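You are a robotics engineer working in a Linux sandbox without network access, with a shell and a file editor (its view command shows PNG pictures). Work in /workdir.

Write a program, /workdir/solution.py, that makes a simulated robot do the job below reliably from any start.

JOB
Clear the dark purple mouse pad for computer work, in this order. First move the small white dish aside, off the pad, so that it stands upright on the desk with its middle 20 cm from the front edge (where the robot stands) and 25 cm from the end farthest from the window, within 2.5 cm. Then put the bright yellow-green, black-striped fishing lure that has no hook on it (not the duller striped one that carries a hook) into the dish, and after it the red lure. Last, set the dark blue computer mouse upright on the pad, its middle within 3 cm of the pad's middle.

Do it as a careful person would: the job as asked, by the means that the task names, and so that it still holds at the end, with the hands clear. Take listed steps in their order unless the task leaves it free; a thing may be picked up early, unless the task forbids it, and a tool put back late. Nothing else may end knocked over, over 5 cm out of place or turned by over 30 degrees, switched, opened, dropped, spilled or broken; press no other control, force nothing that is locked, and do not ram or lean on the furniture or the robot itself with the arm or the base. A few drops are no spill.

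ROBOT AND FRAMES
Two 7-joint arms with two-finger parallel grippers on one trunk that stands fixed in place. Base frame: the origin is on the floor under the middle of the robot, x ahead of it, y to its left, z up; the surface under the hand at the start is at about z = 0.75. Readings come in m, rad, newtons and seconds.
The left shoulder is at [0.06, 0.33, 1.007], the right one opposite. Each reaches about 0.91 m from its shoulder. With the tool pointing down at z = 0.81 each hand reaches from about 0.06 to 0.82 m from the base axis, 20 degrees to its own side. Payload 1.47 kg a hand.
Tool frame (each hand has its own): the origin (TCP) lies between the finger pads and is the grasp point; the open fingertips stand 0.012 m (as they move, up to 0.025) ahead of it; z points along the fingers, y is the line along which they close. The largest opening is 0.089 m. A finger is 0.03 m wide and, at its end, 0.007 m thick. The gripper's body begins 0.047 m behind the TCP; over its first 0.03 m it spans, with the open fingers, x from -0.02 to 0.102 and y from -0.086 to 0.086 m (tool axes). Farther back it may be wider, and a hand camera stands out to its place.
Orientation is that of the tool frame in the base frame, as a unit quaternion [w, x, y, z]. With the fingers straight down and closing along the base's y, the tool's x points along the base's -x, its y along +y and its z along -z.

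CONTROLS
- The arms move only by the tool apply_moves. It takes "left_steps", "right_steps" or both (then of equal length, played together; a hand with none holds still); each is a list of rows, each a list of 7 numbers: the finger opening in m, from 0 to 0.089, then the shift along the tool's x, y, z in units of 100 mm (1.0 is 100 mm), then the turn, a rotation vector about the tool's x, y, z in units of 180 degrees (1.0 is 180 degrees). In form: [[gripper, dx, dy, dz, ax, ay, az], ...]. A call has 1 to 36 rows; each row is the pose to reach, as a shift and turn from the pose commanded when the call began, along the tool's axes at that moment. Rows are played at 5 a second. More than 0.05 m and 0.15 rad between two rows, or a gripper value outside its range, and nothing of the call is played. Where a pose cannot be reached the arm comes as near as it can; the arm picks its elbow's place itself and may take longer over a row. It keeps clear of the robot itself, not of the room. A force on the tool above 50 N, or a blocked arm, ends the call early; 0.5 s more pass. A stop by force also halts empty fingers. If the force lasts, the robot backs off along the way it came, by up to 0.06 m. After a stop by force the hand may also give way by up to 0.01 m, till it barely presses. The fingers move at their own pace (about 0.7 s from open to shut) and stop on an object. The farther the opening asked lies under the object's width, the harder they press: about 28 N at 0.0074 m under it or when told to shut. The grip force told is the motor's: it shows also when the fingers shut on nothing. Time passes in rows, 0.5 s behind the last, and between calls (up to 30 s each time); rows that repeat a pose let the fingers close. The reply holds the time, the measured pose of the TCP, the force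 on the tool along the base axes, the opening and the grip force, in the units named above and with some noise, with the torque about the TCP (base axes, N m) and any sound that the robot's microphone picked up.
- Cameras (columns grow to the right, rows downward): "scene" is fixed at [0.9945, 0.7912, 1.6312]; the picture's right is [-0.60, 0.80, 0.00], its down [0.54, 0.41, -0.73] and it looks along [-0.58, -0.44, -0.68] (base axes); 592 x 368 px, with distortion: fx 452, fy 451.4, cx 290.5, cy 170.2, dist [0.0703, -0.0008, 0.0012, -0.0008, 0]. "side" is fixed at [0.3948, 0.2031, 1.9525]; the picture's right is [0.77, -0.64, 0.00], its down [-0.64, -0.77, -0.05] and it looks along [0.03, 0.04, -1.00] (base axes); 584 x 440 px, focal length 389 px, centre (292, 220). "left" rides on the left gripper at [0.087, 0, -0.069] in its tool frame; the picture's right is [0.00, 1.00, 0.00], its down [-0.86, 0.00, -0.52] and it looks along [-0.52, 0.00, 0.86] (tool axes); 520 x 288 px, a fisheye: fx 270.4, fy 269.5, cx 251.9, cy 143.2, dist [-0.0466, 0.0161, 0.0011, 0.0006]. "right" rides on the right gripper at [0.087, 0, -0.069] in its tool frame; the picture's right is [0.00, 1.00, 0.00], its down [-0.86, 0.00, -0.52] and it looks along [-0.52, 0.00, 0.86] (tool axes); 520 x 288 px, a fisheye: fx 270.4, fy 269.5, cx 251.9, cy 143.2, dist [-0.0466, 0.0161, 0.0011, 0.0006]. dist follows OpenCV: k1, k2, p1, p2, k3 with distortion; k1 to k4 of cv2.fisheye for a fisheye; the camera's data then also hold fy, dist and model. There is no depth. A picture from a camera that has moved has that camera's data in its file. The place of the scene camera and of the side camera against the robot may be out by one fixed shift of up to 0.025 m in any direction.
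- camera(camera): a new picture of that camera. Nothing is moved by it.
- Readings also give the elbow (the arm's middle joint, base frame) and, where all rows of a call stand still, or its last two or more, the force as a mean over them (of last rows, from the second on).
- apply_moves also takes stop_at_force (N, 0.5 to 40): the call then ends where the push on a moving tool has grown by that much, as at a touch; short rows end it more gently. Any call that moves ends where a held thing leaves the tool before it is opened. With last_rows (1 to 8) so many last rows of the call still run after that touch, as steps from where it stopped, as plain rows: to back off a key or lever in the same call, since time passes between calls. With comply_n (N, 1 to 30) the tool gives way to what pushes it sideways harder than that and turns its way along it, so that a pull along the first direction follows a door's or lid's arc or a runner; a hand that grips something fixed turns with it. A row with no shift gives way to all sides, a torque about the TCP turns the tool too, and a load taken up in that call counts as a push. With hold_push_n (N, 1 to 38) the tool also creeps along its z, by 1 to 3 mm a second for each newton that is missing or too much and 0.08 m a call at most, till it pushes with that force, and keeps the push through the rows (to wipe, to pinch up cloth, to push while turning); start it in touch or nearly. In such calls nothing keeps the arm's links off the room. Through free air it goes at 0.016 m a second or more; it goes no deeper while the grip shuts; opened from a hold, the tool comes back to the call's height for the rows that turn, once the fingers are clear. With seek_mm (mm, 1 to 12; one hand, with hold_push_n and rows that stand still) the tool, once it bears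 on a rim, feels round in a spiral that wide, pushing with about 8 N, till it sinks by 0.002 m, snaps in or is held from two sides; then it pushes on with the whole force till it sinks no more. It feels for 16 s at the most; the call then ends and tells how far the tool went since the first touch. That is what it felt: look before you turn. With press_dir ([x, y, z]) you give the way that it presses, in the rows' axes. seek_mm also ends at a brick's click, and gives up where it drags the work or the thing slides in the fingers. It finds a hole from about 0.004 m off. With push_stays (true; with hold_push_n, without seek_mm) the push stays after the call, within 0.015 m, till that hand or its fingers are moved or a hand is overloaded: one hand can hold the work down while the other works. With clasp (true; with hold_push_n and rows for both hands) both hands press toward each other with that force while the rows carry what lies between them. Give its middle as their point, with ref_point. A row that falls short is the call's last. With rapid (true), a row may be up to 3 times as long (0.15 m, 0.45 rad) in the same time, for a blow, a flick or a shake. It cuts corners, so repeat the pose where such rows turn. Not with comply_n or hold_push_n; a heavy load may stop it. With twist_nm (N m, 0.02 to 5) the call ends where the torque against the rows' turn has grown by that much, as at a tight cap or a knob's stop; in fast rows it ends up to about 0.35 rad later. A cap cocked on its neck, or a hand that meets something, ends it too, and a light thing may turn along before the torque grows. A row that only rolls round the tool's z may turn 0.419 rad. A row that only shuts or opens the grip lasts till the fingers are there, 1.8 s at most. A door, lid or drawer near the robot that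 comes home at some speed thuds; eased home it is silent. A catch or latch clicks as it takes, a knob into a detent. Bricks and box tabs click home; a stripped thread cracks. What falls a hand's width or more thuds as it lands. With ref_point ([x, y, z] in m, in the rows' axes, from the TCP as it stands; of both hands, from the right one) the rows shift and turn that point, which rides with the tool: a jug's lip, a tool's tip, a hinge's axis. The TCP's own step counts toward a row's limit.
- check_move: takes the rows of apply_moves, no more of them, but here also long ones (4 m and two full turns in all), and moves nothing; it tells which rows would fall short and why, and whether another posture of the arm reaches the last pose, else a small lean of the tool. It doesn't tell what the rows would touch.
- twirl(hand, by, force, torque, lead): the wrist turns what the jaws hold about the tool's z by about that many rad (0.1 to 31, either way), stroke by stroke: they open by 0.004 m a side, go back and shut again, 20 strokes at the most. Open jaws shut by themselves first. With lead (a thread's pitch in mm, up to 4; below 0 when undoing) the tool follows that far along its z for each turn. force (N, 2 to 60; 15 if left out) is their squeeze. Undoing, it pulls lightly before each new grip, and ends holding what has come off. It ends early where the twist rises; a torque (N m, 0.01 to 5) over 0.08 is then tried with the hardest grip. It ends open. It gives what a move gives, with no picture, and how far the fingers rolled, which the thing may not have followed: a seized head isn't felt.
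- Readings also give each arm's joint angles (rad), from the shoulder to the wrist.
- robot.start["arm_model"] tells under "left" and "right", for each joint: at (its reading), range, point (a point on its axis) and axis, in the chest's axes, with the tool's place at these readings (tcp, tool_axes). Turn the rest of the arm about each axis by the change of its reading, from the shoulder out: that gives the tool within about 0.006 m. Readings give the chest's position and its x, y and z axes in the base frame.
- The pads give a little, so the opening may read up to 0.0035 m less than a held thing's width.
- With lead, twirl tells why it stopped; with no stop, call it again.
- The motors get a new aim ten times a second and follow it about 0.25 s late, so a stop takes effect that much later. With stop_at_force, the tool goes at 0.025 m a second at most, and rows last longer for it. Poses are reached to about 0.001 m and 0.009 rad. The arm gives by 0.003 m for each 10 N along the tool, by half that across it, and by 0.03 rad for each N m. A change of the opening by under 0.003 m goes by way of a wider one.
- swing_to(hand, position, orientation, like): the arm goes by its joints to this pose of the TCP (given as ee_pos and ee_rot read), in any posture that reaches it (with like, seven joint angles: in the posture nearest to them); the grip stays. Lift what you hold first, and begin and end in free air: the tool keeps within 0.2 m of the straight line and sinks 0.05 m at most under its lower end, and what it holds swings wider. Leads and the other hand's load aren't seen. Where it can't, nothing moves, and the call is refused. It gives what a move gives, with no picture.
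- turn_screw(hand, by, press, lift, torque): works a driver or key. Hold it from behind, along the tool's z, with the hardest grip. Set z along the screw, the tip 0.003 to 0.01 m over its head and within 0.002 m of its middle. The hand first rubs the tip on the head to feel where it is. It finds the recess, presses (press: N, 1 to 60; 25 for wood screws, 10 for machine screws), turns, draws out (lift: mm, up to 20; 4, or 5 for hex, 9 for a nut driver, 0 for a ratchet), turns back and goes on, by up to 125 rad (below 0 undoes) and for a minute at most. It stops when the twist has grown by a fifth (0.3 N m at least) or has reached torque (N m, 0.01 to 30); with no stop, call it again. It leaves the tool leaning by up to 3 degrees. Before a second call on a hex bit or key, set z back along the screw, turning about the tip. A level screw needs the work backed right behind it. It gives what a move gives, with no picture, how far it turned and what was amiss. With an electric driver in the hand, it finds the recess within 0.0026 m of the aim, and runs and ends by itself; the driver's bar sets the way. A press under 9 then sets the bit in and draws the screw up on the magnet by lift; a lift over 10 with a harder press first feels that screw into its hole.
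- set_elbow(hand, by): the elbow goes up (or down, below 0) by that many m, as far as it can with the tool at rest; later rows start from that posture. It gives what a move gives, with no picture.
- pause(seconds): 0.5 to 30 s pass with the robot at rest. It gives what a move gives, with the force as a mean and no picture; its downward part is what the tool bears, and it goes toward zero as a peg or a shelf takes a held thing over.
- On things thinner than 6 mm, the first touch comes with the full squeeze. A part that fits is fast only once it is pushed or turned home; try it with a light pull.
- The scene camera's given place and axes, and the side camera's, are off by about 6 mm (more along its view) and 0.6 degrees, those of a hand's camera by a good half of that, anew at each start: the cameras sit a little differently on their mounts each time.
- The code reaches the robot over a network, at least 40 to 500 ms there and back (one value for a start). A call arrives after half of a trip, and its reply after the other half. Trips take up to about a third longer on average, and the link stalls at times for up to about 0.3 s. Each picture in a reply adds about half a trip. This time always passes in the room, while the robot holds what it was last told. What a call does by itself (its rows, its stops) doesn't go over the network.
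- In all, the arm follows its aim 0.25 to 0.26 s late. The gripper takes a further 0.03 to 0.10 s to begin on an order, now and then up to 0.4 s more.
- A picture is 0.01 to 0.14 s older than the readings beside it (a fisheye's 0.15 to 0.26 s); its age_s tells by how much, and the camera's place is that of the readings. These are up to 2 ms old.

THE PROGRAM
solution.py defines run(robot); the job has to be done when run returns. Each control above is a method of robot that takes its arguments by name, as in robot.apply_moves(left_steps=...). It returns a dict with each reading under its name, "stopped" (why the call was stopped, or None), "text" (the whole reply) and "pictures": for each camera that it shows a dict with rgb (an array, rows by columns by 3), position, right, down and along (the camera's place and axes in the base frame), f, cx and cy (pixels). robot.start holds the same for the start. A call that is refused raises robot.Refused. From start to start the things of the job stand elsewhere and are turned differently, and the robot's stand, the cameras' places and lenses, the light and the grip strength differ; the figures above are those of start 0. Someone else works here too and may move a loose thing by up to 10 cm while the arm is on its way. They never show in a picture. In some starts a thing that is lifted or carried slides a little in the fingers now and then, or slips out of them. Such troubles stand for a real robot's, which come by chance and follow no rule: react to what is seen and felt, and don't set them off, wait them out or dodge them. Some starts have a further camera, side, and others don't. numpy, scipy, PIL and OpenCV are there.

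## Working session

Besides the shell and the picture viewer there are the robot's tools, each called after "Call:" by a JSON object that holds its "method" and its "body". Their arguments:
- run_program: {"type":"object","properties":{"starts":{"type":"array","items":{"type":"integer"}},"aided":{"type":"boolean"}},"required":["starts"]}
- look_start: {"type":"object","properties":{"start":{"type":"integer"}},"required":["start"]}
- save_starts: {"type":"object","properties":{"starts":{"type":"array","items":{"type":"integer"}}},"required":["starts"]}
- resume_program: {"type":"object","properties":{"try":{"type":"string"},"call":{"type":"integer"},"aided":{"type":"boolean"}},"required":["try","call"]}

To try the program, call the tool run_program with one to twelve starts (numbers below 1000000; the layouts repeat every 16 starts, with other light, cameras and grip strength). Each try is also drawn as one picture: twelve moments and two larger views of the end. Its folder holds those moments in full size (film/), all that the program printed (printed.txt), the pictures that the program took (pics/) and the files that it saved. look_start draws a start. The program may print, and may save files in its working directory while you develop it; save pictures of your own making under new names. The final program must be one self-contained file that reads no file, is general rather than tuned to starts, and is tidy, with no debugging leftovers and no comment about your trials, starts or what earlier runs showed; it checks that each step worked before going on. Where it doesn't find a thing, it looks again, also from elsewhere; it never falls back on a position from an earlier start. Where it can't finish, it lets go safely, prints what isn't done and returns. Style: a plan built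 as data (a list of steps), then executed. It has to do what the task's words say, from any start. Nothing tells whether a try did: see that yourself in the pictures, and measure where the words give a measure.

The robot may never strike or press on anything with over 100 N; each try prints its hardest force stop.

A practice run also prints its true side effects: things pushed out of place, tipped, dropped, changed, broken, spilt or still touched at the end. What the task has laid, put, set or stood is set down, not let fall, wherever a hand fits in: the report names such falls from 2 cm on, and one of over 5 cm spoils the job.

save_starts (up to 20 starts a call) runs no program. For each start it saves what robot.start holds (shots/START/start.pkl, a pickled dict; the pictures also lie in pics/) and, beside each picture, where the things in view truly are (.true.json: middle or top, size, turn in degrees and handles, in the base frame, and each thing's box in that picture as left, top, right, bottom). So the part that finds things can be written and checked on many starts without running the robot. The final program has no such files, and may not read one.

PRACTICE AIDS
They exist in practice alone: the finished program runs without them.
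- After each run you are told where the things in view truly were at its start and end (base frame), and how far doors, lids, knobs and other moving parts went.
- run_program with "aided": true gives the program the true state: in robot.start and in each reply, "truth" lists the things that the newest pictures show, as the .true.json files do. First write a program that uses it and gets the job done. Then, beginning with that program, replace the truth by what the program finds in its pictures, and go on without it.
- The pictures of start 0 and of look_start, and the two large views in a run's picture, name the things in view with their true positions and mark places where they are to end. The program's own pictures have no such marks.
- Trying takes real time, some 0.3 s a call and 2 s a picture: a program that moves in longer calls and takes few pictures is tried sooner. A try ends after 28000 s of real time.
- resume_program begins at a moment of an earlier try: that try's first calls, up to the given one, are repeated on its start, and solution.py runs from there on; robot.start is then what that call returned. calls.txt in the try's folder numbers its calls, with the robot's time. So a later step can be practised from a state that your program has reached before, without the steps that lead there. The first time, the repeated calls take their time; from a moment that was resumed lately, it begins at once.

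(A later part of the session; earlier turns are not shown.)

```bash
cd /workdir && ls && ls dev runs && cat dev/p1_base.py
```

```text
dev
pics
runs
shots
solution.py
start0
dev:
a.png
aided1.py
common.py
evalp.py
geo.py
lib0.py
m0.png
m1.png
m2.png
m3.png
mont.py
motion1.py
p1_base.py
p2_sight.py
showdata.py

runs:
002_start0
003_start0
004_start0
005_start4
006_start11
007_start16
007_start17
007_start18
007_start19
007_start20
007_start21
007_start22
007_start23
008_start1
"""Clear the mouse pad: dish aside, both lures into the dish, the mouse onto the pad.

Lengths are in metres and angles in radians, in the robot's base frame.  A hand pose is the
array (x, y, z, yaw, roll, pitch): yaw is the heading of the hand's camera side, roll leans
the fingers along their closing line, and pitch leans them toward the camera side.
"""
from collections import namedtuple
from itertools import product

import cv2
import numpy as np
from scipy import ndimage
from scipy.spatial.transform import Rotation

Step = namedtuple("Step", "thing goal")
PLAN = [
    Step("dish", "place on the desk"),
    Step("lime lure", "dish"),
    Step("red lure", "dish"),
    Step("mouse", "pad"),
]

DESK_Z = 0.75
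FROM_FRONT, FROM_END = 0.20, 0.25
DISH_RADIUS, DISH_HEIGHT = 0.055, 0.024
PAD_SIDES, PAD_HEIGHT = (0.19, 0.23), 0.003
WORK_MIDDLE, WORK_SPAN = np.array([0.52, 0.05]), np.array([0.40, 0.62])
FULL_OPENING = 0.089


class Setback(Exception):
    """An action did not work out, and the step has to begin anew."""


# ---------------------------------------------------------------- geometry

def wrap(angle, period=2 * np.pi):
    return (angle + period / 2) % period - period / 2


def unit(angle):
    return np.stack([np.cos(angle), np.sin(angle)], -1)


def bearing(vector):
    return np.arctan2(vector[1], vector[0])


def distance(a, b):
    return float(np.linalg.norm(np.subtract(a[:2], b[:2])))


def pose(xy, z, yaw, roll=0.0, pitch=0.0):
    return np.array([xy[0], xy[1], z, yaw, roll, pitch], float)


def axes(p):
    """The tool's axes at a pose, as the columns of a matrix."""
    return Rotation.from_euler("ZXY", [p[3], np.pi + p[4], p[5]]).as_matrix()


def raised(p, height):
    return p + [0, 0, height, 0, 0, 0]


def backed(p, length):
    """The pose drawn back along the fingers."""
    return p - np.r_[axes(p)[:, 2] * length, 0, 0, 0]


def tip_lead(opening):
    """How far the fingertips stand ahead of the TCP: they swing forward as they shut."""
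    return np.sqrt(0.055 ** 2 - (opening / 2 - 0.009) ** 2) - 0.030


def tips_at(xy, lowest, opening, yaw, roll=0.0, pitch=0.0):
    """The pose with the fingertips either side of xy and their lowest corner at a height."""
    p = pose(xy, lowest, yaw, roll, pitch)
    corner = np.abs(axes(p)[2, :2]) @ [0.015, opening / 2 + 0.007]
    return backed(raised(p, corner), tip_lead(opening))
```

```bash
cd /workdir && cat dev/p2_sight.py
```

```text
# ---------------------------------------------------------------- seeing

Sighting = namedtuple("Sighting", "xy heading score")
Shape = namedtuple("Shape", "xy heading length width taper")


class View:
    """A picture with its camera; in a hand's picture the fingers are masked out."""

    def __init__(self, picture, hand=None, opening=FULL_OPENING):
        self.picture = picture
        self.clear = np.ones(picture["rgb"].shape[:2], np.uint8)
        if hand is None:
            return
        finger = [(0.016, 0.009, tip_lead(opening) + 0.001), (0.016, 0.018, -0.010)]
        knuckle = [(0.018, 0.022, -0.008), (0.020, 0.045, -0.045)]
        for side, part in product((-1, 1), (finger, knuckle)):
            corners = [hand[:3] + axes(hand) @ [x, side * (opening / 2 + y), z]
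                       for half, thick, z in part for x in (-half, half) for y in (0, thick)]
            outline = cv2.convexHull(np.int32(self.pixels(corners)))
            cv2.fillConvexPoly(self.clear, outline, 0)
        self.clear = cv2.erode(self.clear, np.ones((11, 11), np.uint8))

    def pixels(self, points):
        cam = self.picture
        rays = np.asarray(points, float) - cam["position"]
        x, y, z = rays @ cam["right"], rays @ cam["down"], rays @ cam["along"]
        r = np.maximum(np.hypot(x, y), 1e-9)
        k = cam.get("dist", np.zeros(4))
        if cam.get("model") == "fisheye":
            t = np.arctan2(r, z)
            gain = t * np.polyval([k[3], k[2], k[1], k[0], 1], t * t) / r
        else:
            z = np.maximum(z, 1e-3)
            gain = np.polyval([k[1], k[0], 1], np.minimum((r / z) ** 2, 2)) / z
        return np.stack([cam["cx"] + cam["f"] * gain * x,
                         cam["cy"] + cam.get("fy", cam["f"]) * gain * y], -1)

    def sample(self, xy, z):
        """The colours at a 2-d array of places on a level, and which of them are in view."""
        uv = self.pixels(np.dstack([xy, np.full(xy.shape[:2], z)])).astype(np.float32)
        rgb = cv2.remap(self.picture["rgb"], uv, None, cv2.INTER_LINEAR, None, cv2.BORDER_REPLICATE)
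        return rgb.astype(np.float32), cv2.remap(self.clear, uv, None, cv2.INTER_NEAREST) > 0

    def steepness(self, xy):
        """The sine of the angle under which the camera looks down on a place."""
        eye = self.picture["position"]
        height = eye[2] - DESK_Z
        return height / np.hypot(height, np.linalg.norm(xy - eye[:2], axis=-1))


class Patch:
    """Part of a view as seen from straight above, with colours that ignore brightness."""

    def __init__(self, view, middle, span, z, cell=None):
        span = np.broadcast_to(span, 2)
        self.cell = cell or (0.001 if span.max() < 0.2 else 0.002)
        xs, ys = (np.arange(m - s, m + s, self.cell) for m, s in zip(middle, span))
        self.xy = np.dstack(np.meshgrid(xs, ys))
        rgb, self.seen = view.sample(self.xy, z)
        red, green, blue = cv2.split(cv2.GaussianBlur(rgb, (0, 0), 0.9) + 4)
        self.light = green
        self.red = np.log(red / green)
        self.yellow = np.log(green / blue)
        self.wood = (self.red > 0.17) & (self.red < 0.85) & (self.yellow > 0.3) & (self.yellow < 1.0)
        self.purple = (self.yellow < -0.12) & (self.red > -0.1) & (self.red < 0.4)

    def morph(self, mask, operation, size):
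        n = int(size / self.cell) | 1
        disc = cv2.getStructuringElement(cv2.MORPH_ELLIPSE, (n, n))
        return cv2.morphologyEx(mask.astype(np.uint8), operation, disc) > 0

    def blobs(self, mask, bridge, least_area):
        """The connected parts of a mask, once gaps up to `bridge` wide are closed."""
        labels, _ = ndimage.label(self.morph(mask & self.seen, cv2.MORPH_CLOSE, bridge))
        areas = np.bincount(labels.ravel()) * self.cell ** 2
        return [labels == i for i in np.flatnonzero(areas > least_area) if i]

    def hull(self, mask):
        filled = np.zeros(mask.shape, np.uint8)
        cv2.fillConvexPoly(filled, cv2.convexHull(cv2.findNonZero(mask.astype(np.uint8))), 1)
        return filled > 0

    def shape(self, mask):
        """A blob's centroid, long axis and size; the heading points to its thicker end."""
        points = self.xy[mask]
        middle = points.mean(0)
        frame = np.linalg.eigh(np.cov(points.T))[1][:, ::-1]
        low, high = np.percentile((points - middle) @ frame, [0.5, 99.5], axis=0)
        taper = -(low[0] + high[0]) / 2
        return Shape(middle, bearing(frame[:, 0] * np.copysign(1, taper)), *(high - low), abs(taper))

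    def fringe(self, mask, width):
        return self.morph(mask, cv2.MORPH_DILATE, 2 * width) & ~mask

    def whole(self, mask):
        """Whether a blob lies in full view, not cut off by a finger or a border."""
        inner = mask[2:-2, 2:-2].sum() == mask.sum()
        return inner and self.seen[self.fringe(mask, 0.002)].mean() > 0.93


def find_lime_lure(view, middle, span):
    """Lure-sized yellow-green blobs; the score tells the bright lure from the dull one."""
    patch = Patch(view, middle, span, DESK_Z + 0.008)
    lime = patch.yellow - 1.2 * np.maximum(patch.red, -0.1)
    for blob in patch.blobs((lime > 0.5) & (patch.light > 22), 0.009, 2e-4):
        shape = patch.shape(patch.hull(blob))
        if 0.04 < shape.length < 0.095 and 0.007 < shape.width < 0.032 and patch.whole(blob):
            vivid = np.sort(lime[blob])[-int(2e-4 / patch.cell ** 2)]
            yield Sighting(shape.xy + 0.006 * unit(shape.heading), shape.heading, vivid)


def find_red_lure(view, middle, span):
    """Lure-sized red blobs, scored by their size and by how freely they lie."""
    patch = Patch(view, middle, span, DESK_Z + 0.007)
    for blob in patch.blobs((patch.red - patch.yellow > 0.45) & (patch.red > 0.55), 0.009, 2e-4):
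        body = patch.hull(blob)
        shape = patch.shape(body)
        if 0.035 < shape.length < 0.075 and 0.009 < shape.width < 0.032 and patch.whole(blob):
            around = patch.fringe(body, 0.015)
            free = (patch.wood | patch.purple | (patch.light > 70))[around].mean()
            score = 0.4 + free - 12 * abs(shape.length - 0.053) - 25 * abs(shape.width - 0.018)
            yield Sighting(shape.xy, shape.heading, score + min(0.0, 3 * patch.yellow[blob].mean()))


def find_mouse(view, middle, span):
    """Mouse-sized dark blue blobs, together with their black flanks and highlights."""
    patch = Patch(view, middle, span, DESK_Z + 0.020)
    for blob in patch.blobs((patch.red < -0.15) & (patch.yellow < -0.12), 0.012, 1.2e-3):
        body = patch.hull(blob)
        around = patch.fringe(body, 0.020)
        if patch.purple[around].mean() < 0.3:
            flank = around & ~patch.wood & patch.seen
            flank = patch.morph(body | flank, cv2.MORPH_OPEN, 0.035)
            if (flank & ~body).sum() < 0.45 * body.sum():
                body |= flank
        shape = patch.shape(body)
        if 0.06 < shape.length < 0.125 and 0.04 < shape.width < 0.09 and patch.whole(body):
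            dark = np.median(patch.light[blob]) < 90
            score = 0.8 + 0.6 * dark - 8 * abs(shape.length - 0.086) - 8 * abs(shape.width - 0.062)
            yield Sighting(shape.xy, shape.heading, score)


def fit_rim(view, guess, z):
    """Fit the dish's rim near a guess; returns its middle and the share of it that is seen."""
    spokes = unit(np.linspace(0, 2 * np.pi, 72, endpoint=False))
    middle = np.array(guess, float)
    for reach in (0.012, 0.006, 0.004):
        radii = DISH_RADIUS + np.arange(-reach, reach, 0.0005)
        rgb, seen = view.sample(middle + spokes[:, None] * radii[:, None], z)
        fall = -ndimage.gaussian_filter1d(np.log(rgb[..., 2] + 10), 2.0, axis=1, order=1)
        edge = radii[fall.argmax(1)] - DISH_RADIUS
        good = seen.all(1) & (fall.max(1) > 0.02)
        if good.sum() < 20:
            return middle, 0.0
        terms = np.c_[spokes, np.ones(len(spokes))]
        weight = good * 1.0
        for _ in range(8):
            fit = np.linalg.lstsq(terms * weight[:, None], edge * weight, rcond=None)[0]
            miss = np.abs(edge - terms @ fit)
            weight = good / np.hypot(1, (miss / 0.0012) ** 2)
        middle += fit[:2]
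    return middle, (good & (miss < 0.0015)).mean() * (abs(fit[2]) < 0.004)


def find_dish(view, middle, span):
    """Colourless bright discs of the dish's size, scored by how round their rim is."""
    z = DESK_Z + DISH_HEIGHT + 0.0015
    patch = Patch(view, middle, span, z, 0.002)
    white = patch.seen & (patch.light > 55) & (np.abs(patch.red) < 0.22) & (np.abs(patch.yellow) < 0.3)
    radius = np.hypot(*np.mgrid[-36:37, -36:37]) * patch.cell / DISH_RADIUS
    wall, outside = (radius > 0.6) & (radius < 0.95), (radius > 1.05) & (radius < 1.3)
    match = cv2.filter2D(np.float32(white), -1, wall / wall.sum() - outside / outside.sum())
    for guess in patch.xy[(match == ndimage.maximum_filter(match, 41)) & (match > 0.35)]:
        centre, share = fit_rim(view, guess, z)
        if share > 0.3:
            yield Sighting(centre, 0.0, 0.55 + share)


def find_pad(view, middle, span):
    """Dark purple rectangles of the pad's size."""
    patch = Patch(view, middle, span, DESK_Z + PAD_HEIGHT, 0.002)
    for blob in patch.blobs(patch.morph(patch.purple, cv2.MORPH_OPEN, 0.008), 0.012, 0.012):
        centre, sides, angle = cv2.minAreaRect(np.float32(patch.xy[blob]))
        misfit = np.abs(np.sort(sides) - PAD_SIDES).max()
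        if misfit < 0.04:
            yield Sighting(np.array(centre), np.radians(angle), 1.4 - 20 * misfit)


def find_dish_place(view, middle, span):
    """The dish's place, measured from the desk's front edge and from its right end.

    The window is on the robot's left, so the right end is the one farthest from it.
    """
    patch = Patch(view, middle, span, DESK_Z, 0.002)
    wood = patch.morph(patch.wood & (patch.yellow > 0.38) & (patch.light > 25), cv2.MORPH_OPEN, 0.02)
    for desk in patch.blobs(wood, 0.01, 0.04):
        beyond = patch.seen & ~patch.morph(desk, cv2.MORPH_DILATE, 0.004)
        front = edge_line(patch.xy, desk, beyond)
        if front is None:
            continue
        desk = desk & (patch.xy @ front[0] - front[1] < 0.33)
        end = edge_line(patch.xy.swapaxes(0, 1), desk.T, beyond.T)
        if end is not None and abs(front[0] @ end[0]) < 0.06:
            place = np.linalg.solve([front[0], end[0]], [front[1] + FROM_FRONT, end[1] + FROM_END])
            yield Sighting(place, bearing(front[0]), 0.4 + view.steepness(place - [0.1, 0.15]))


def edge_line(xy, desk, beyond):
    """The line where the desk begins along the rows of a patch: (inward normal, offset)."""
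    first = desk.argmax(1)
    rows = np.flatnonzero((first > 4) & beyond[np.arange(len(first)), first - 4])
    if len(rows) < 60:
        return None
    points = xy[rows, first[rows]]
    dx, dy, x, y = cv2.fitLine(np.float32(points * 1000), cv2.DIST_WELSCH, 3, 0.01, 0.001).ravel()
    normal = np.array([dy, -dx], float)
    normal *= np.sign(normal @ (xy[0, 1] - xy[0, 0]))
    offset = normal @ [x / 1000, y / 1000]
    return (normal, offset) if (np.abs(points @ normal - offset) < 0.004).sum() >= 60 else None


FINDERS = {
    "dish": find_dish,
    "lime lure": find_lime_lure,
    "red lure": find_red_lure,
    "mouse": find_mouse,
    "pad": find_pad,
    "place on the desk": find_dish_place,
}
LIKELY, SURE = 0.6, 1.0


def sightings(view, name, middle=WORK_MIDDLE, span=WORK_SPAN):
    """What a view shows of a thing round a place, the best first."""
    found = [s for s in FINDERS[name](view, middle, span) if s.score > LIKELY]
    return sorted(found, key=lambda s: -s.score)
```

```bash
cd /workdir && cat dev/motion1.py && cat dev/aided1.py
```

```text
import numpy as np, cv2, pickle
from scipy.spatial.transform import Rotation

DESK_Z=0.75
SHOULDER={'left':np.array([0.06,0.33,1.007]),'right':np.array([0.06,-0.33,1.007])}
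def wrap(a,period=2*np.pi): return (a+period/2)%period-period/2
def unit(a): return np.array([np.cos(a),np.sin(a)])
def pose(xy,z,yaw,roll=0.,pitch=0.): return np.array([xy[0],xy[1],z,yaw,roll,pitch],float)
def axes(p): return Rotation.from_euler('ZXY',[p[3],np.pi+p[4],p[5]]).as_matrix()
def raised(p,dz): return p+[0,0,dz,0,0,0]
def backed(p,d): return p-np.r_[axes(p)[:,2]*d,0,0,0]
def tip_lead(w): return np.sqrt(0.055**2-(w/2-0.009)**2)-0.030
class Arm:
    def __init__(s,robot,side):
        s.robot,s.side=robot,side; s.reply=robot.start; s.opening=0.089; s.at=s.measured()
    def read(s,k): return s.reply[s.side+'_'+k]
    def azimuth(s,xy):
        d=np.asarray(xy[:2])-SHOULDER[s.side][:2]; return np.arctan2(d[1],d[0])
    def unwound(s,p):
        p=p.copy(); a=s.azimuth(p); p[3]=a+wrap(p[3]-a); return p
    def measured(s):
        w,x,y,z=s.read('ee_rot'); R=Rotation.from_quat([x,y,z,w]).as_matrix()
        X=R[:,1]
        yaw=np.arctan2(X[0],-X[1]); roll=np.arcsin(-X[2])
        pitch=Rotation.from_matrix(axes([0,0,0,yaw,roll,0]).T@R).as_rotvec()[1]
        return s.unwound(np.r_[s.read('ee_pos'),yaw,roll,pitch])
    def wrist_range(s,p):
        z=axes(p)[:,2]; inward=-np.r_[unit(s.azimuth(p)),0]; inward-=z*(inward@z)
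        return np.linalg.norm(p[:3]-0.247*z+0.076*inward/np.linalg.norm(inward)-SHOULDER[s.side])
    def strain(s,p):
        r=s.wrist_range(p); t=wrap(p[3]-s.azimuth(p))
        return (max(0,0.24-r)/0.06)**2+(max(0,r-0.59)/0.03)**2+0.2*t**2+(max(0,abs(t)-2.0)/0.3)**2
    def between(s,path,step,turn):
        out=[];a=s.at
        for b in path:
            n=int(max(1,np.ceil(np.linalg.norm((b-a)[:3])/step),np.ceil(np.abs(b-a)[3:].sum()/turn)))
            out+=[a+(b-a)*(i+1)/n for i in range(n)]; a=b
        return out
    def rows(s,poses):
        R=axes(s.at)
        return [[float(v) for v in np.r_[s.opening,R.T@(p-s.at)[:3]*10,Rotation.from_matrix(R.T@axes(p)).as_rotvec()/np.pi]] for p in poses]
    def reaches(s,path):
        r=s.robot.check_move(**{s.side+'_steps':s.rows(s.between(path,0.25,0.7))})
        if 'short' in r['text']: print('   no:',r['text'][:170])
        return 'short' not in r['text']
    def move(s,*path,step=0.04,turn=0.14,touch=None,settle=1):
        todo=s.between(path,step,turn); todo+=todo[-1:]*settle
        while todo:
            part,todo=todo[:36],todo[36:]
            s.reply=s.robot.apply_moves(**{s.side+'_steps':s.rows(part)},**({'stop_at_force':touch} if touch else {}))
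            now=s.measured()
            if s.reply['stopped']:
                fine=np.array(s.between(part,0.0005,0.005)); d=fine-now; d[:,3]=wrap(d[:,3])
                miss=np.linalg.norm(d*[1,1,1,.1,.1,.1],axis=1)
                s.at=fine[miss.argmin()] if miss.min()<0.005 else now
                if 'changed by as much' not in s.reply['stopped']: print('   STOP',s.reply['stopped'])
                return False
            s.at=part[-1]
        d=now-s.at; d[3]=wrap(d[3]); ERR.append(d)
        if np.abs(d[:3]).max()>0.005: print('   off',np.round(d,4),s.read('joint angles'))
        return True
    def grip(s,w):
        s.opening=w; s.move(s.at,settle=3); return s.read('grip_width')
    def swing(s,p):
        x,y,z,w=Rotation.from_matrix(axes(p)).as_quat(); sg=-1 if s.side=='left' else 1
        like=[sg*s.azimuth(p),-0.3,0,2.1,0,1.1,-sg*wrap(p[3]-s.azimuth(p))]
        s.reply=s.robot.swing_to(hand=s.side,position=p[:3].tolist(),orientation=[float(v) for v in (w,x,y,z)],like=[float(v) for v in like])
        s.at=s.unwound(p)
        print('   swing',np.round(s.measured()-s.at,4),s.read('joint angles'),s.reply['stopped'])
    def view(s,xy,height,pitch=0.54,twist=0):
        p=pose(xy,DESK_Z,s.azimuth(xy)+twist,0,pitch); R=axes(p)
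        along=R@[-0.517,0,0.856]
        p[:3]+=along*height/along[2]-R@[0.087,0,-0.069]; return p
ERR=[]
import numpy as np, cv2, pickle
from scipy.spatial.transform import Rotation

DESK_Z=0.75
SHOULDER={'left':np.array([0.06,0.33,1.007]),'right':np.array([0.06,-0.33,1.007])}
def wrap(a,period=2*np.pi): return (a+period/2)%period-period/2
def unit(a): return np.array([np.cos(a),np.sin(a)])
def pose(xy,z,yaw,roll=0.,pitch=0.): return np.array([xy[0],xy[1],z,yaw,roll,pitch],float)
def axes(p): return Rotation.from_euler('ZXY',[p[3],np.pi+p[4],p[5]]).as_matrix()
def raised(p,dz): return p+[0,0,dz,0,0,0]
def backed(p,d): return p-np.r_[axes(p)[:,2]*d,0,0,0]
def tip_lead(w): return np.sqrt(0.055**2-(w/2-0.009)**2)-0.030
class Arm:
    def __init__(s,robot,side):
        s.robot,s.side=robot,side; s.reply=robot.start; s.opening=0.089; s.at=s.measured()
    def read(s,k): return s.reply[s.side+'_'+k]
    def azimuth(s,xy):
        d=np.asarray(xy[:2])-SHOULDER[s.side][:2]; return np.arctan2(d[1],d[0])
    def unwound(s,p):
        p=p.copy(); a=s.azimuth(p); p[3]=a+wrap(p[3]-a); return p
    def measured(s):
        w,x,y,z=s.read('ee_rot'); R=Rotation.from_quat([x,y,z,w]).as_matrix()
        X=R[:,1]
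        yaw=np.arctan2(X[0],-X[1]); roll=np.arcsin(-X[2])
        pitch=Rotation.from_matrix(axes([0,0,0,yaw,roll,0]).T@R).as_rotvec()[1]
        return s.unwound(np.r_[s.read('ee_pos'),yaw,roll,pitch])
    def wrist_range(s,p):
        z=axes(p)[:,2]; inward=-np.r_[unit(s.azimuth(p)),0]; inward-=z*(inward@z)
        return np.linalg.norm(p[:3]-0.247*z+0.076*inward/np.linalg.norm(inward)-SHOULDER[s.side])
    def strain(s,p):
        r=s.wrist_range(p); t=wrap(p[3]-s.azimuth(p))
        return (max(0,0.24-r)/0.06)**2+(max(0,r-0.59)/0.03)**2+0.2*t**2+(max(0,abs(t)-2.0)/0.3)**2
    def between(s,path,step,turn):
        out=[];a=s.at
        for b in path:
            n=int(max(1,np.ceil(np.linalg.norm((b-a)[:3])/step),np.ceil(np.abs(b-a)[3:].sum()/turn)))
            out+=[a+(b-a)*(i+1)/n for i in range(n)]; a=b
        return out
    def rows(s,poses):
        R=axes(s.at)
        return [[float(v) for v in np.r_[s.opening,R.T@(p-s.at)[:3]*10,Rotation.from_matrix(R.T@axes(p)).as_rotvec()/np.pi]] for p in poses]
    def reaches(s,path):
        r=s.robot.check_move(**{s.side+'_steps':s.rows(s.between(path,0.25,0.7))})
        if 'short' in r['text']: print('   no:',r['text'][:170])
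        return 'short' not in r['text']
    def move(s,*path,step=0.04,turn=0.14,touch=None,settle=1):
        todo=s.between(path,step,turn); todo+=todo[-1:]*settle
        while todo:
            part,todo=todo[:36],todo[36:]
            s.reply=s.robot.apply_moves(**{s.side+'_steps':s.rows(part)},**({'stop_at_force':touch} if touch else {}))
            now=s.measured()
            if s.reply['stopped']:
                fine=np.array(s.between(part,0.0005,0.005)); d=fine-now; d[:,3]=wrap(d[:,3])
                miss=np.linalg.norm(d*[1,1,1,.1,.1,.1],axis=1)
                s.at=fine[miss.argmin()] if miss.min()<0.005 else now
                if 'changed by as much' not in s.reply['stopped']: print('   STOP',s.reply['stopped'])
                return False
            s.at=part[-1]
        d=now-s.at; d[3]=wrap(d[3]); ERR.append(d)
        if np.abs(d[:3]).max()>0.005: print('   off',np.round(d,4),s.read('joint angles'))
        return True
    def grip(s,w):
        s.opening=w; s.move(s.at,settle=3); return s.read('grip_width')
    def swing(s,p):
        x,y,z,w=Rotation.from_matrix(axes(p)).as_quat(); sg=-1 if s.side=='left' else 1
        like=[sg*s.azimuth(p),-0.3,0,2.1,0,1.1,-sg*wrap(p[3]-s.azimuth(p))]
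        s.reply=s.robot.swing_to(hand=s.side,position=p[:3].tolist(),orientation=[float(v) for v in (w,x,y,z)],like=[float(v) for v in like])
        s.at=s.unwound(p)
        print('   swing',np.round(s.measured()-s.at,4),s.read('joint angles'),s.reply['stopped'])
    def view(s,xy,height,pitch=0.54,twist=0):
        p=pose(xy,DESK_Z,s.azimuth(xy)+twist,0,pitch); R=axes(p)
        along=R@[-0.517,0,0.856]
        p[:3]+=along*height/along[2]-R@[0.087,0,-0.069]; return p
ERR=[]
DATA=[]
import builtins
LOG=open('log.txt','w')
def print(*a): builtins.print(*a,file=LOG,flush=True)
class Job:
    def __init__(s,robot):
        s.robot=robot; s.arms={k:Arm(robot,k) for k in ('left','right')}; s.T={t['name']:t for t in robot.start['truth']}
    def shot(s,arm,tag):
        cam=arm if isinstance(arm,str) else arm.side
        r=s.robot.camera(camera=cam)
        s.T.update({t['name']:t for t in r['truth']})
        DATA.append(dict(tag=tag,cam=cam,pic=r['pictures'][cam],truth={t['name']:t for t in r['truth']},known=dict(s.T),read=None if isinstance(arm,str) else {k:arm.read(k) for k in ('ee_pos','ee_rot','grip_width')}))
    def park(s,a):
        if a.at[2]<0.9: a.move(raised(a.at,0.92-a.at[2]))
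        sg=1 if a.side=='left' else -1
        a.swing(pose([0.40,sg*0.42],1.05,0))
    def st(s,a,n,tag):
        t=[t for t in a.reply['truth'] if t['name']==n]; t=t[0] if t else s.T[n]; s.T[n]=t
        print('  ',tag,t['centre'],t['yaw'],t['tilt'],'w',a.read('grip_width'),'z',a.read('ee_pos')[2],'j',np.round(a.read('joint angles'),1))
    def survey(s):
        for a in s.arms.values(): s.park(a)
        for a in s.arms.values():
            sg=1 if a.side=='left' else -1
            y=0.28 if sg>0 else -0.18
            a.move(pose([0.42,y],1.08,0,0,0.05),settle=2); s.shot(a,'near')
            a.move(pose([0.52,y],1.08,0,0,0.70),settle=2); s.shot(a,'far')
            s.park(a)
        s.shot('scene','scene')
    def rim(s,c,z0,head,side,w):
        lean=np.radians(50); p=pose(c[:2],z0,head-side*np.pi/2,side*lean)
        p[:2]-=unit(head)*0.0635; p[2]+=0.0315; return p
    def dish(s):
        n='trinket dish'; F=s.T['desk front']['top']; G=np.array([F[0]+0.065,F[1]-0.37])
        a=s.arms['right']; c=s.T[n]['centre']; SD=1 if int(s.robot.start['left_ee_pos'][0]*1000)%2 else -1
        v=a.view(c[:2],0.22,0.75); a.move(v,settle=2); s.shot(a,'dish top'); c=s.T[n]['centre']
        g=a.unwound(s.rim(c,0.753,a.azimuth(c)-0.1,SD,0.026)); t=a.unwound(s.rim(G,0.75,1.2,SD,0.026))
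        a.opening=0.026
        print('reach',a.reaches([raised(backed(g,0.04),0.05),backed(g,0.04),g,raised(g,0.04),raised(t,0.04),t,backed(t,0.04)]),a.wrist_range(g),a.wrist_range(t))
        a.move(raised(backed(g,0.04),0.05),settle=2); s.shot(a,'dish hover'); c=s.T[n]['centre']
        g=a.unwound(s.rim(c,0.753,g[3]+SD*np.pi/2,SD,0.026))
        a.move(backed(g,0.035),settle=2); s.shot(a,'dish pre'); s.st(a,n,'pre')
        a.move(g,step=0.005,touch=4); s.st(a,n,'in'); g=a.at
        a.grip(0); s.st(a,n,'shut')
        a.move(raised(g,0.035),step=0.012); s.st(a,n,'up')
        a.move(raised(t,0.035),step=0.025,turn=0.08); s.st(a,n,'over'); s.shot(a,'dish held')
        a.move(raised(t,0.012),step=0.01); a.move(raised(t,-0.006),step=0.003,touch=3); s.st(a,n,'down')
        a.move(raised(a.at,0.001)); a.grip(0.022); a.move(backed(a.at,0.04),step=0.01); s.st(a,n,'out')
        a.move(raised(a.at,0.06)); a.opening=0.089; a.move(a.view(G,0.22,0.4),settle=2); s.shot(a,'dish placed'); s.park(a)
    def lure(s,n,off):
        c=s.T[n]['centre']; D=np.array(s.T['trinket dish']['centre'])
        a=min(s.arms.values(),key=lambda a:a.strain(pose(c,0.775,a.azimuth(c)))+a.strain(pose(D,0.775,a.azimuth(D))))
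        print(n,a.side); a.opening=0.089
        a.move(a.view(c[:2],0.25,0.15),settle=2); s.shot(a,n+' top'); a.opening=0.042
        def grasp():
            c=s.T[n]['centre']; az=a.azimuth(c); return pose(c,DESK_Z+tip_lead(0.042),az+wrap(np.radians(s.T[n]['yaw'])-az,np.pi))
        g=grasp(); a.move(raised(g,0.10),settle=2); s.shot(a,n+' hover')
        g=grasp(); a.move(raised(g,0.035),settle=2); s.shot(a,n+' pre'); g=grasp()
        a.move(raised(g,0.018),step=0.01); a.move(raised(g,-0.004),step=0.004,touch=3); s.st(a,n,'touch')
        a.move(raised(a.at,0.002)); g=a.at; w=a.grip(0); s.st(a,n,'shut')
        a.move(raised(g,0.04),step=0.012); s.st(a,n,'up')
        az=a.azimuth(D)
        if off==0: t=pose(D[:2]+unit(az+np.pi/2)*0.010,g[2],az)
        else:
            L=s.T['lime lure']; yaw=az+wrap(np.radians(L['yaw'])-az,np.pi); nn=unit(yaw+np.pi/2); lo=(np.array(L['centre'][:2])-D[:2])@nn
            t=pose(D[:2]+nn*(lo-np.sign(lo+1e-9)*off),g[2],yaw)
        a.move(raised(t,0.04),step=0.03,settle=2); s.shot(a,n+' held'); s.st(a,n,'over')
        a.move(t,step=0.003,touch=2); s.st(a,n,'down')
        a.grip(w+0.008); s.st(a,n,'open'); a.move(raised(a.at,0.04),step=0.01); s.st(a,n,'out'); print('   dish',s.T['trinket dish']['centre'])
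        a.opening=0.089; a.move(a.view(D[:2],0.18,0.4),settle=2); s.shot(a,n+' placed'); s.park(a)
    def mouse(s):
        n='computer mouse'; c=s.T[n]['centre']; P=np.array(s.T['mouse pad']['centre']); a=s.arms['left']; a.opening=0.089
        a.move(a.view(P[:2],0.30,0.8),settle=2); s.shot(a,'pad top')
        a.move(a.view(c[:2],0.25,0.3),settle=2); s.shot(a,'mouse top')
        pitch=0.3
        def grasp():
            c=s.T[n]['centre']; az=a.azimuth(c); p=pose(c,DESK_Z+0.010,az+wrap(np.radians(s.T[n]['yaw']+90)-az,np.pi),0,pitch); return backed(p,0.021)
        g=grasp(); a.move(raised(g,0.12),settle=2); s.shot(a,'mouse hover')
        g=grasp(); a.move(raised(g,0.05),settle=2); s.shot(a,'mouse pre'); g=grasp()
        a.move(g,step=0.005,touch=4); s.st(a,n,'in'); w=a.grip(0); s.st(a,n,'shut')
        a.move(raised(g,0.04),step=0.012); s.st(a,n,'up')
        t=backed(pose(P,0.763,a.azimuth(P),0,pitch),0.021); print(a.wrist_range(t),a.reaches([raised(t,0.04),t]))
        a.move(raised(t,0.037),step=0.03,settle=2); s.shot(a,'mouse held'); s.st(a,n,'over')
        a.move(raised(t,0.012),step=0.01); a.move(raised(t,-0.008),step=0.003,touch=3); s.st(a,n,'down')
        a.grip(0.085); a.move(raised(backed(a.at,0.05),0.02),step=0.015); s.st(a,n,'out')
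        a.move(a.view(P[:2],0.30,0.8),settle=2); s.shot(a,'mouse placed'); s.park(a)
def run(robot):
    j=Job(robot)
    try:
        j.survey(); j.dish(); j.lure('lime lure',0); j.lure('red lure',0.031); j.mouse()
    finally:
        pickle.dump(DATA,open('data.pkl','wb'))
        print(np.round(np.mean(ERR,0),4),np.round(np.std(ERR,0),4))
```

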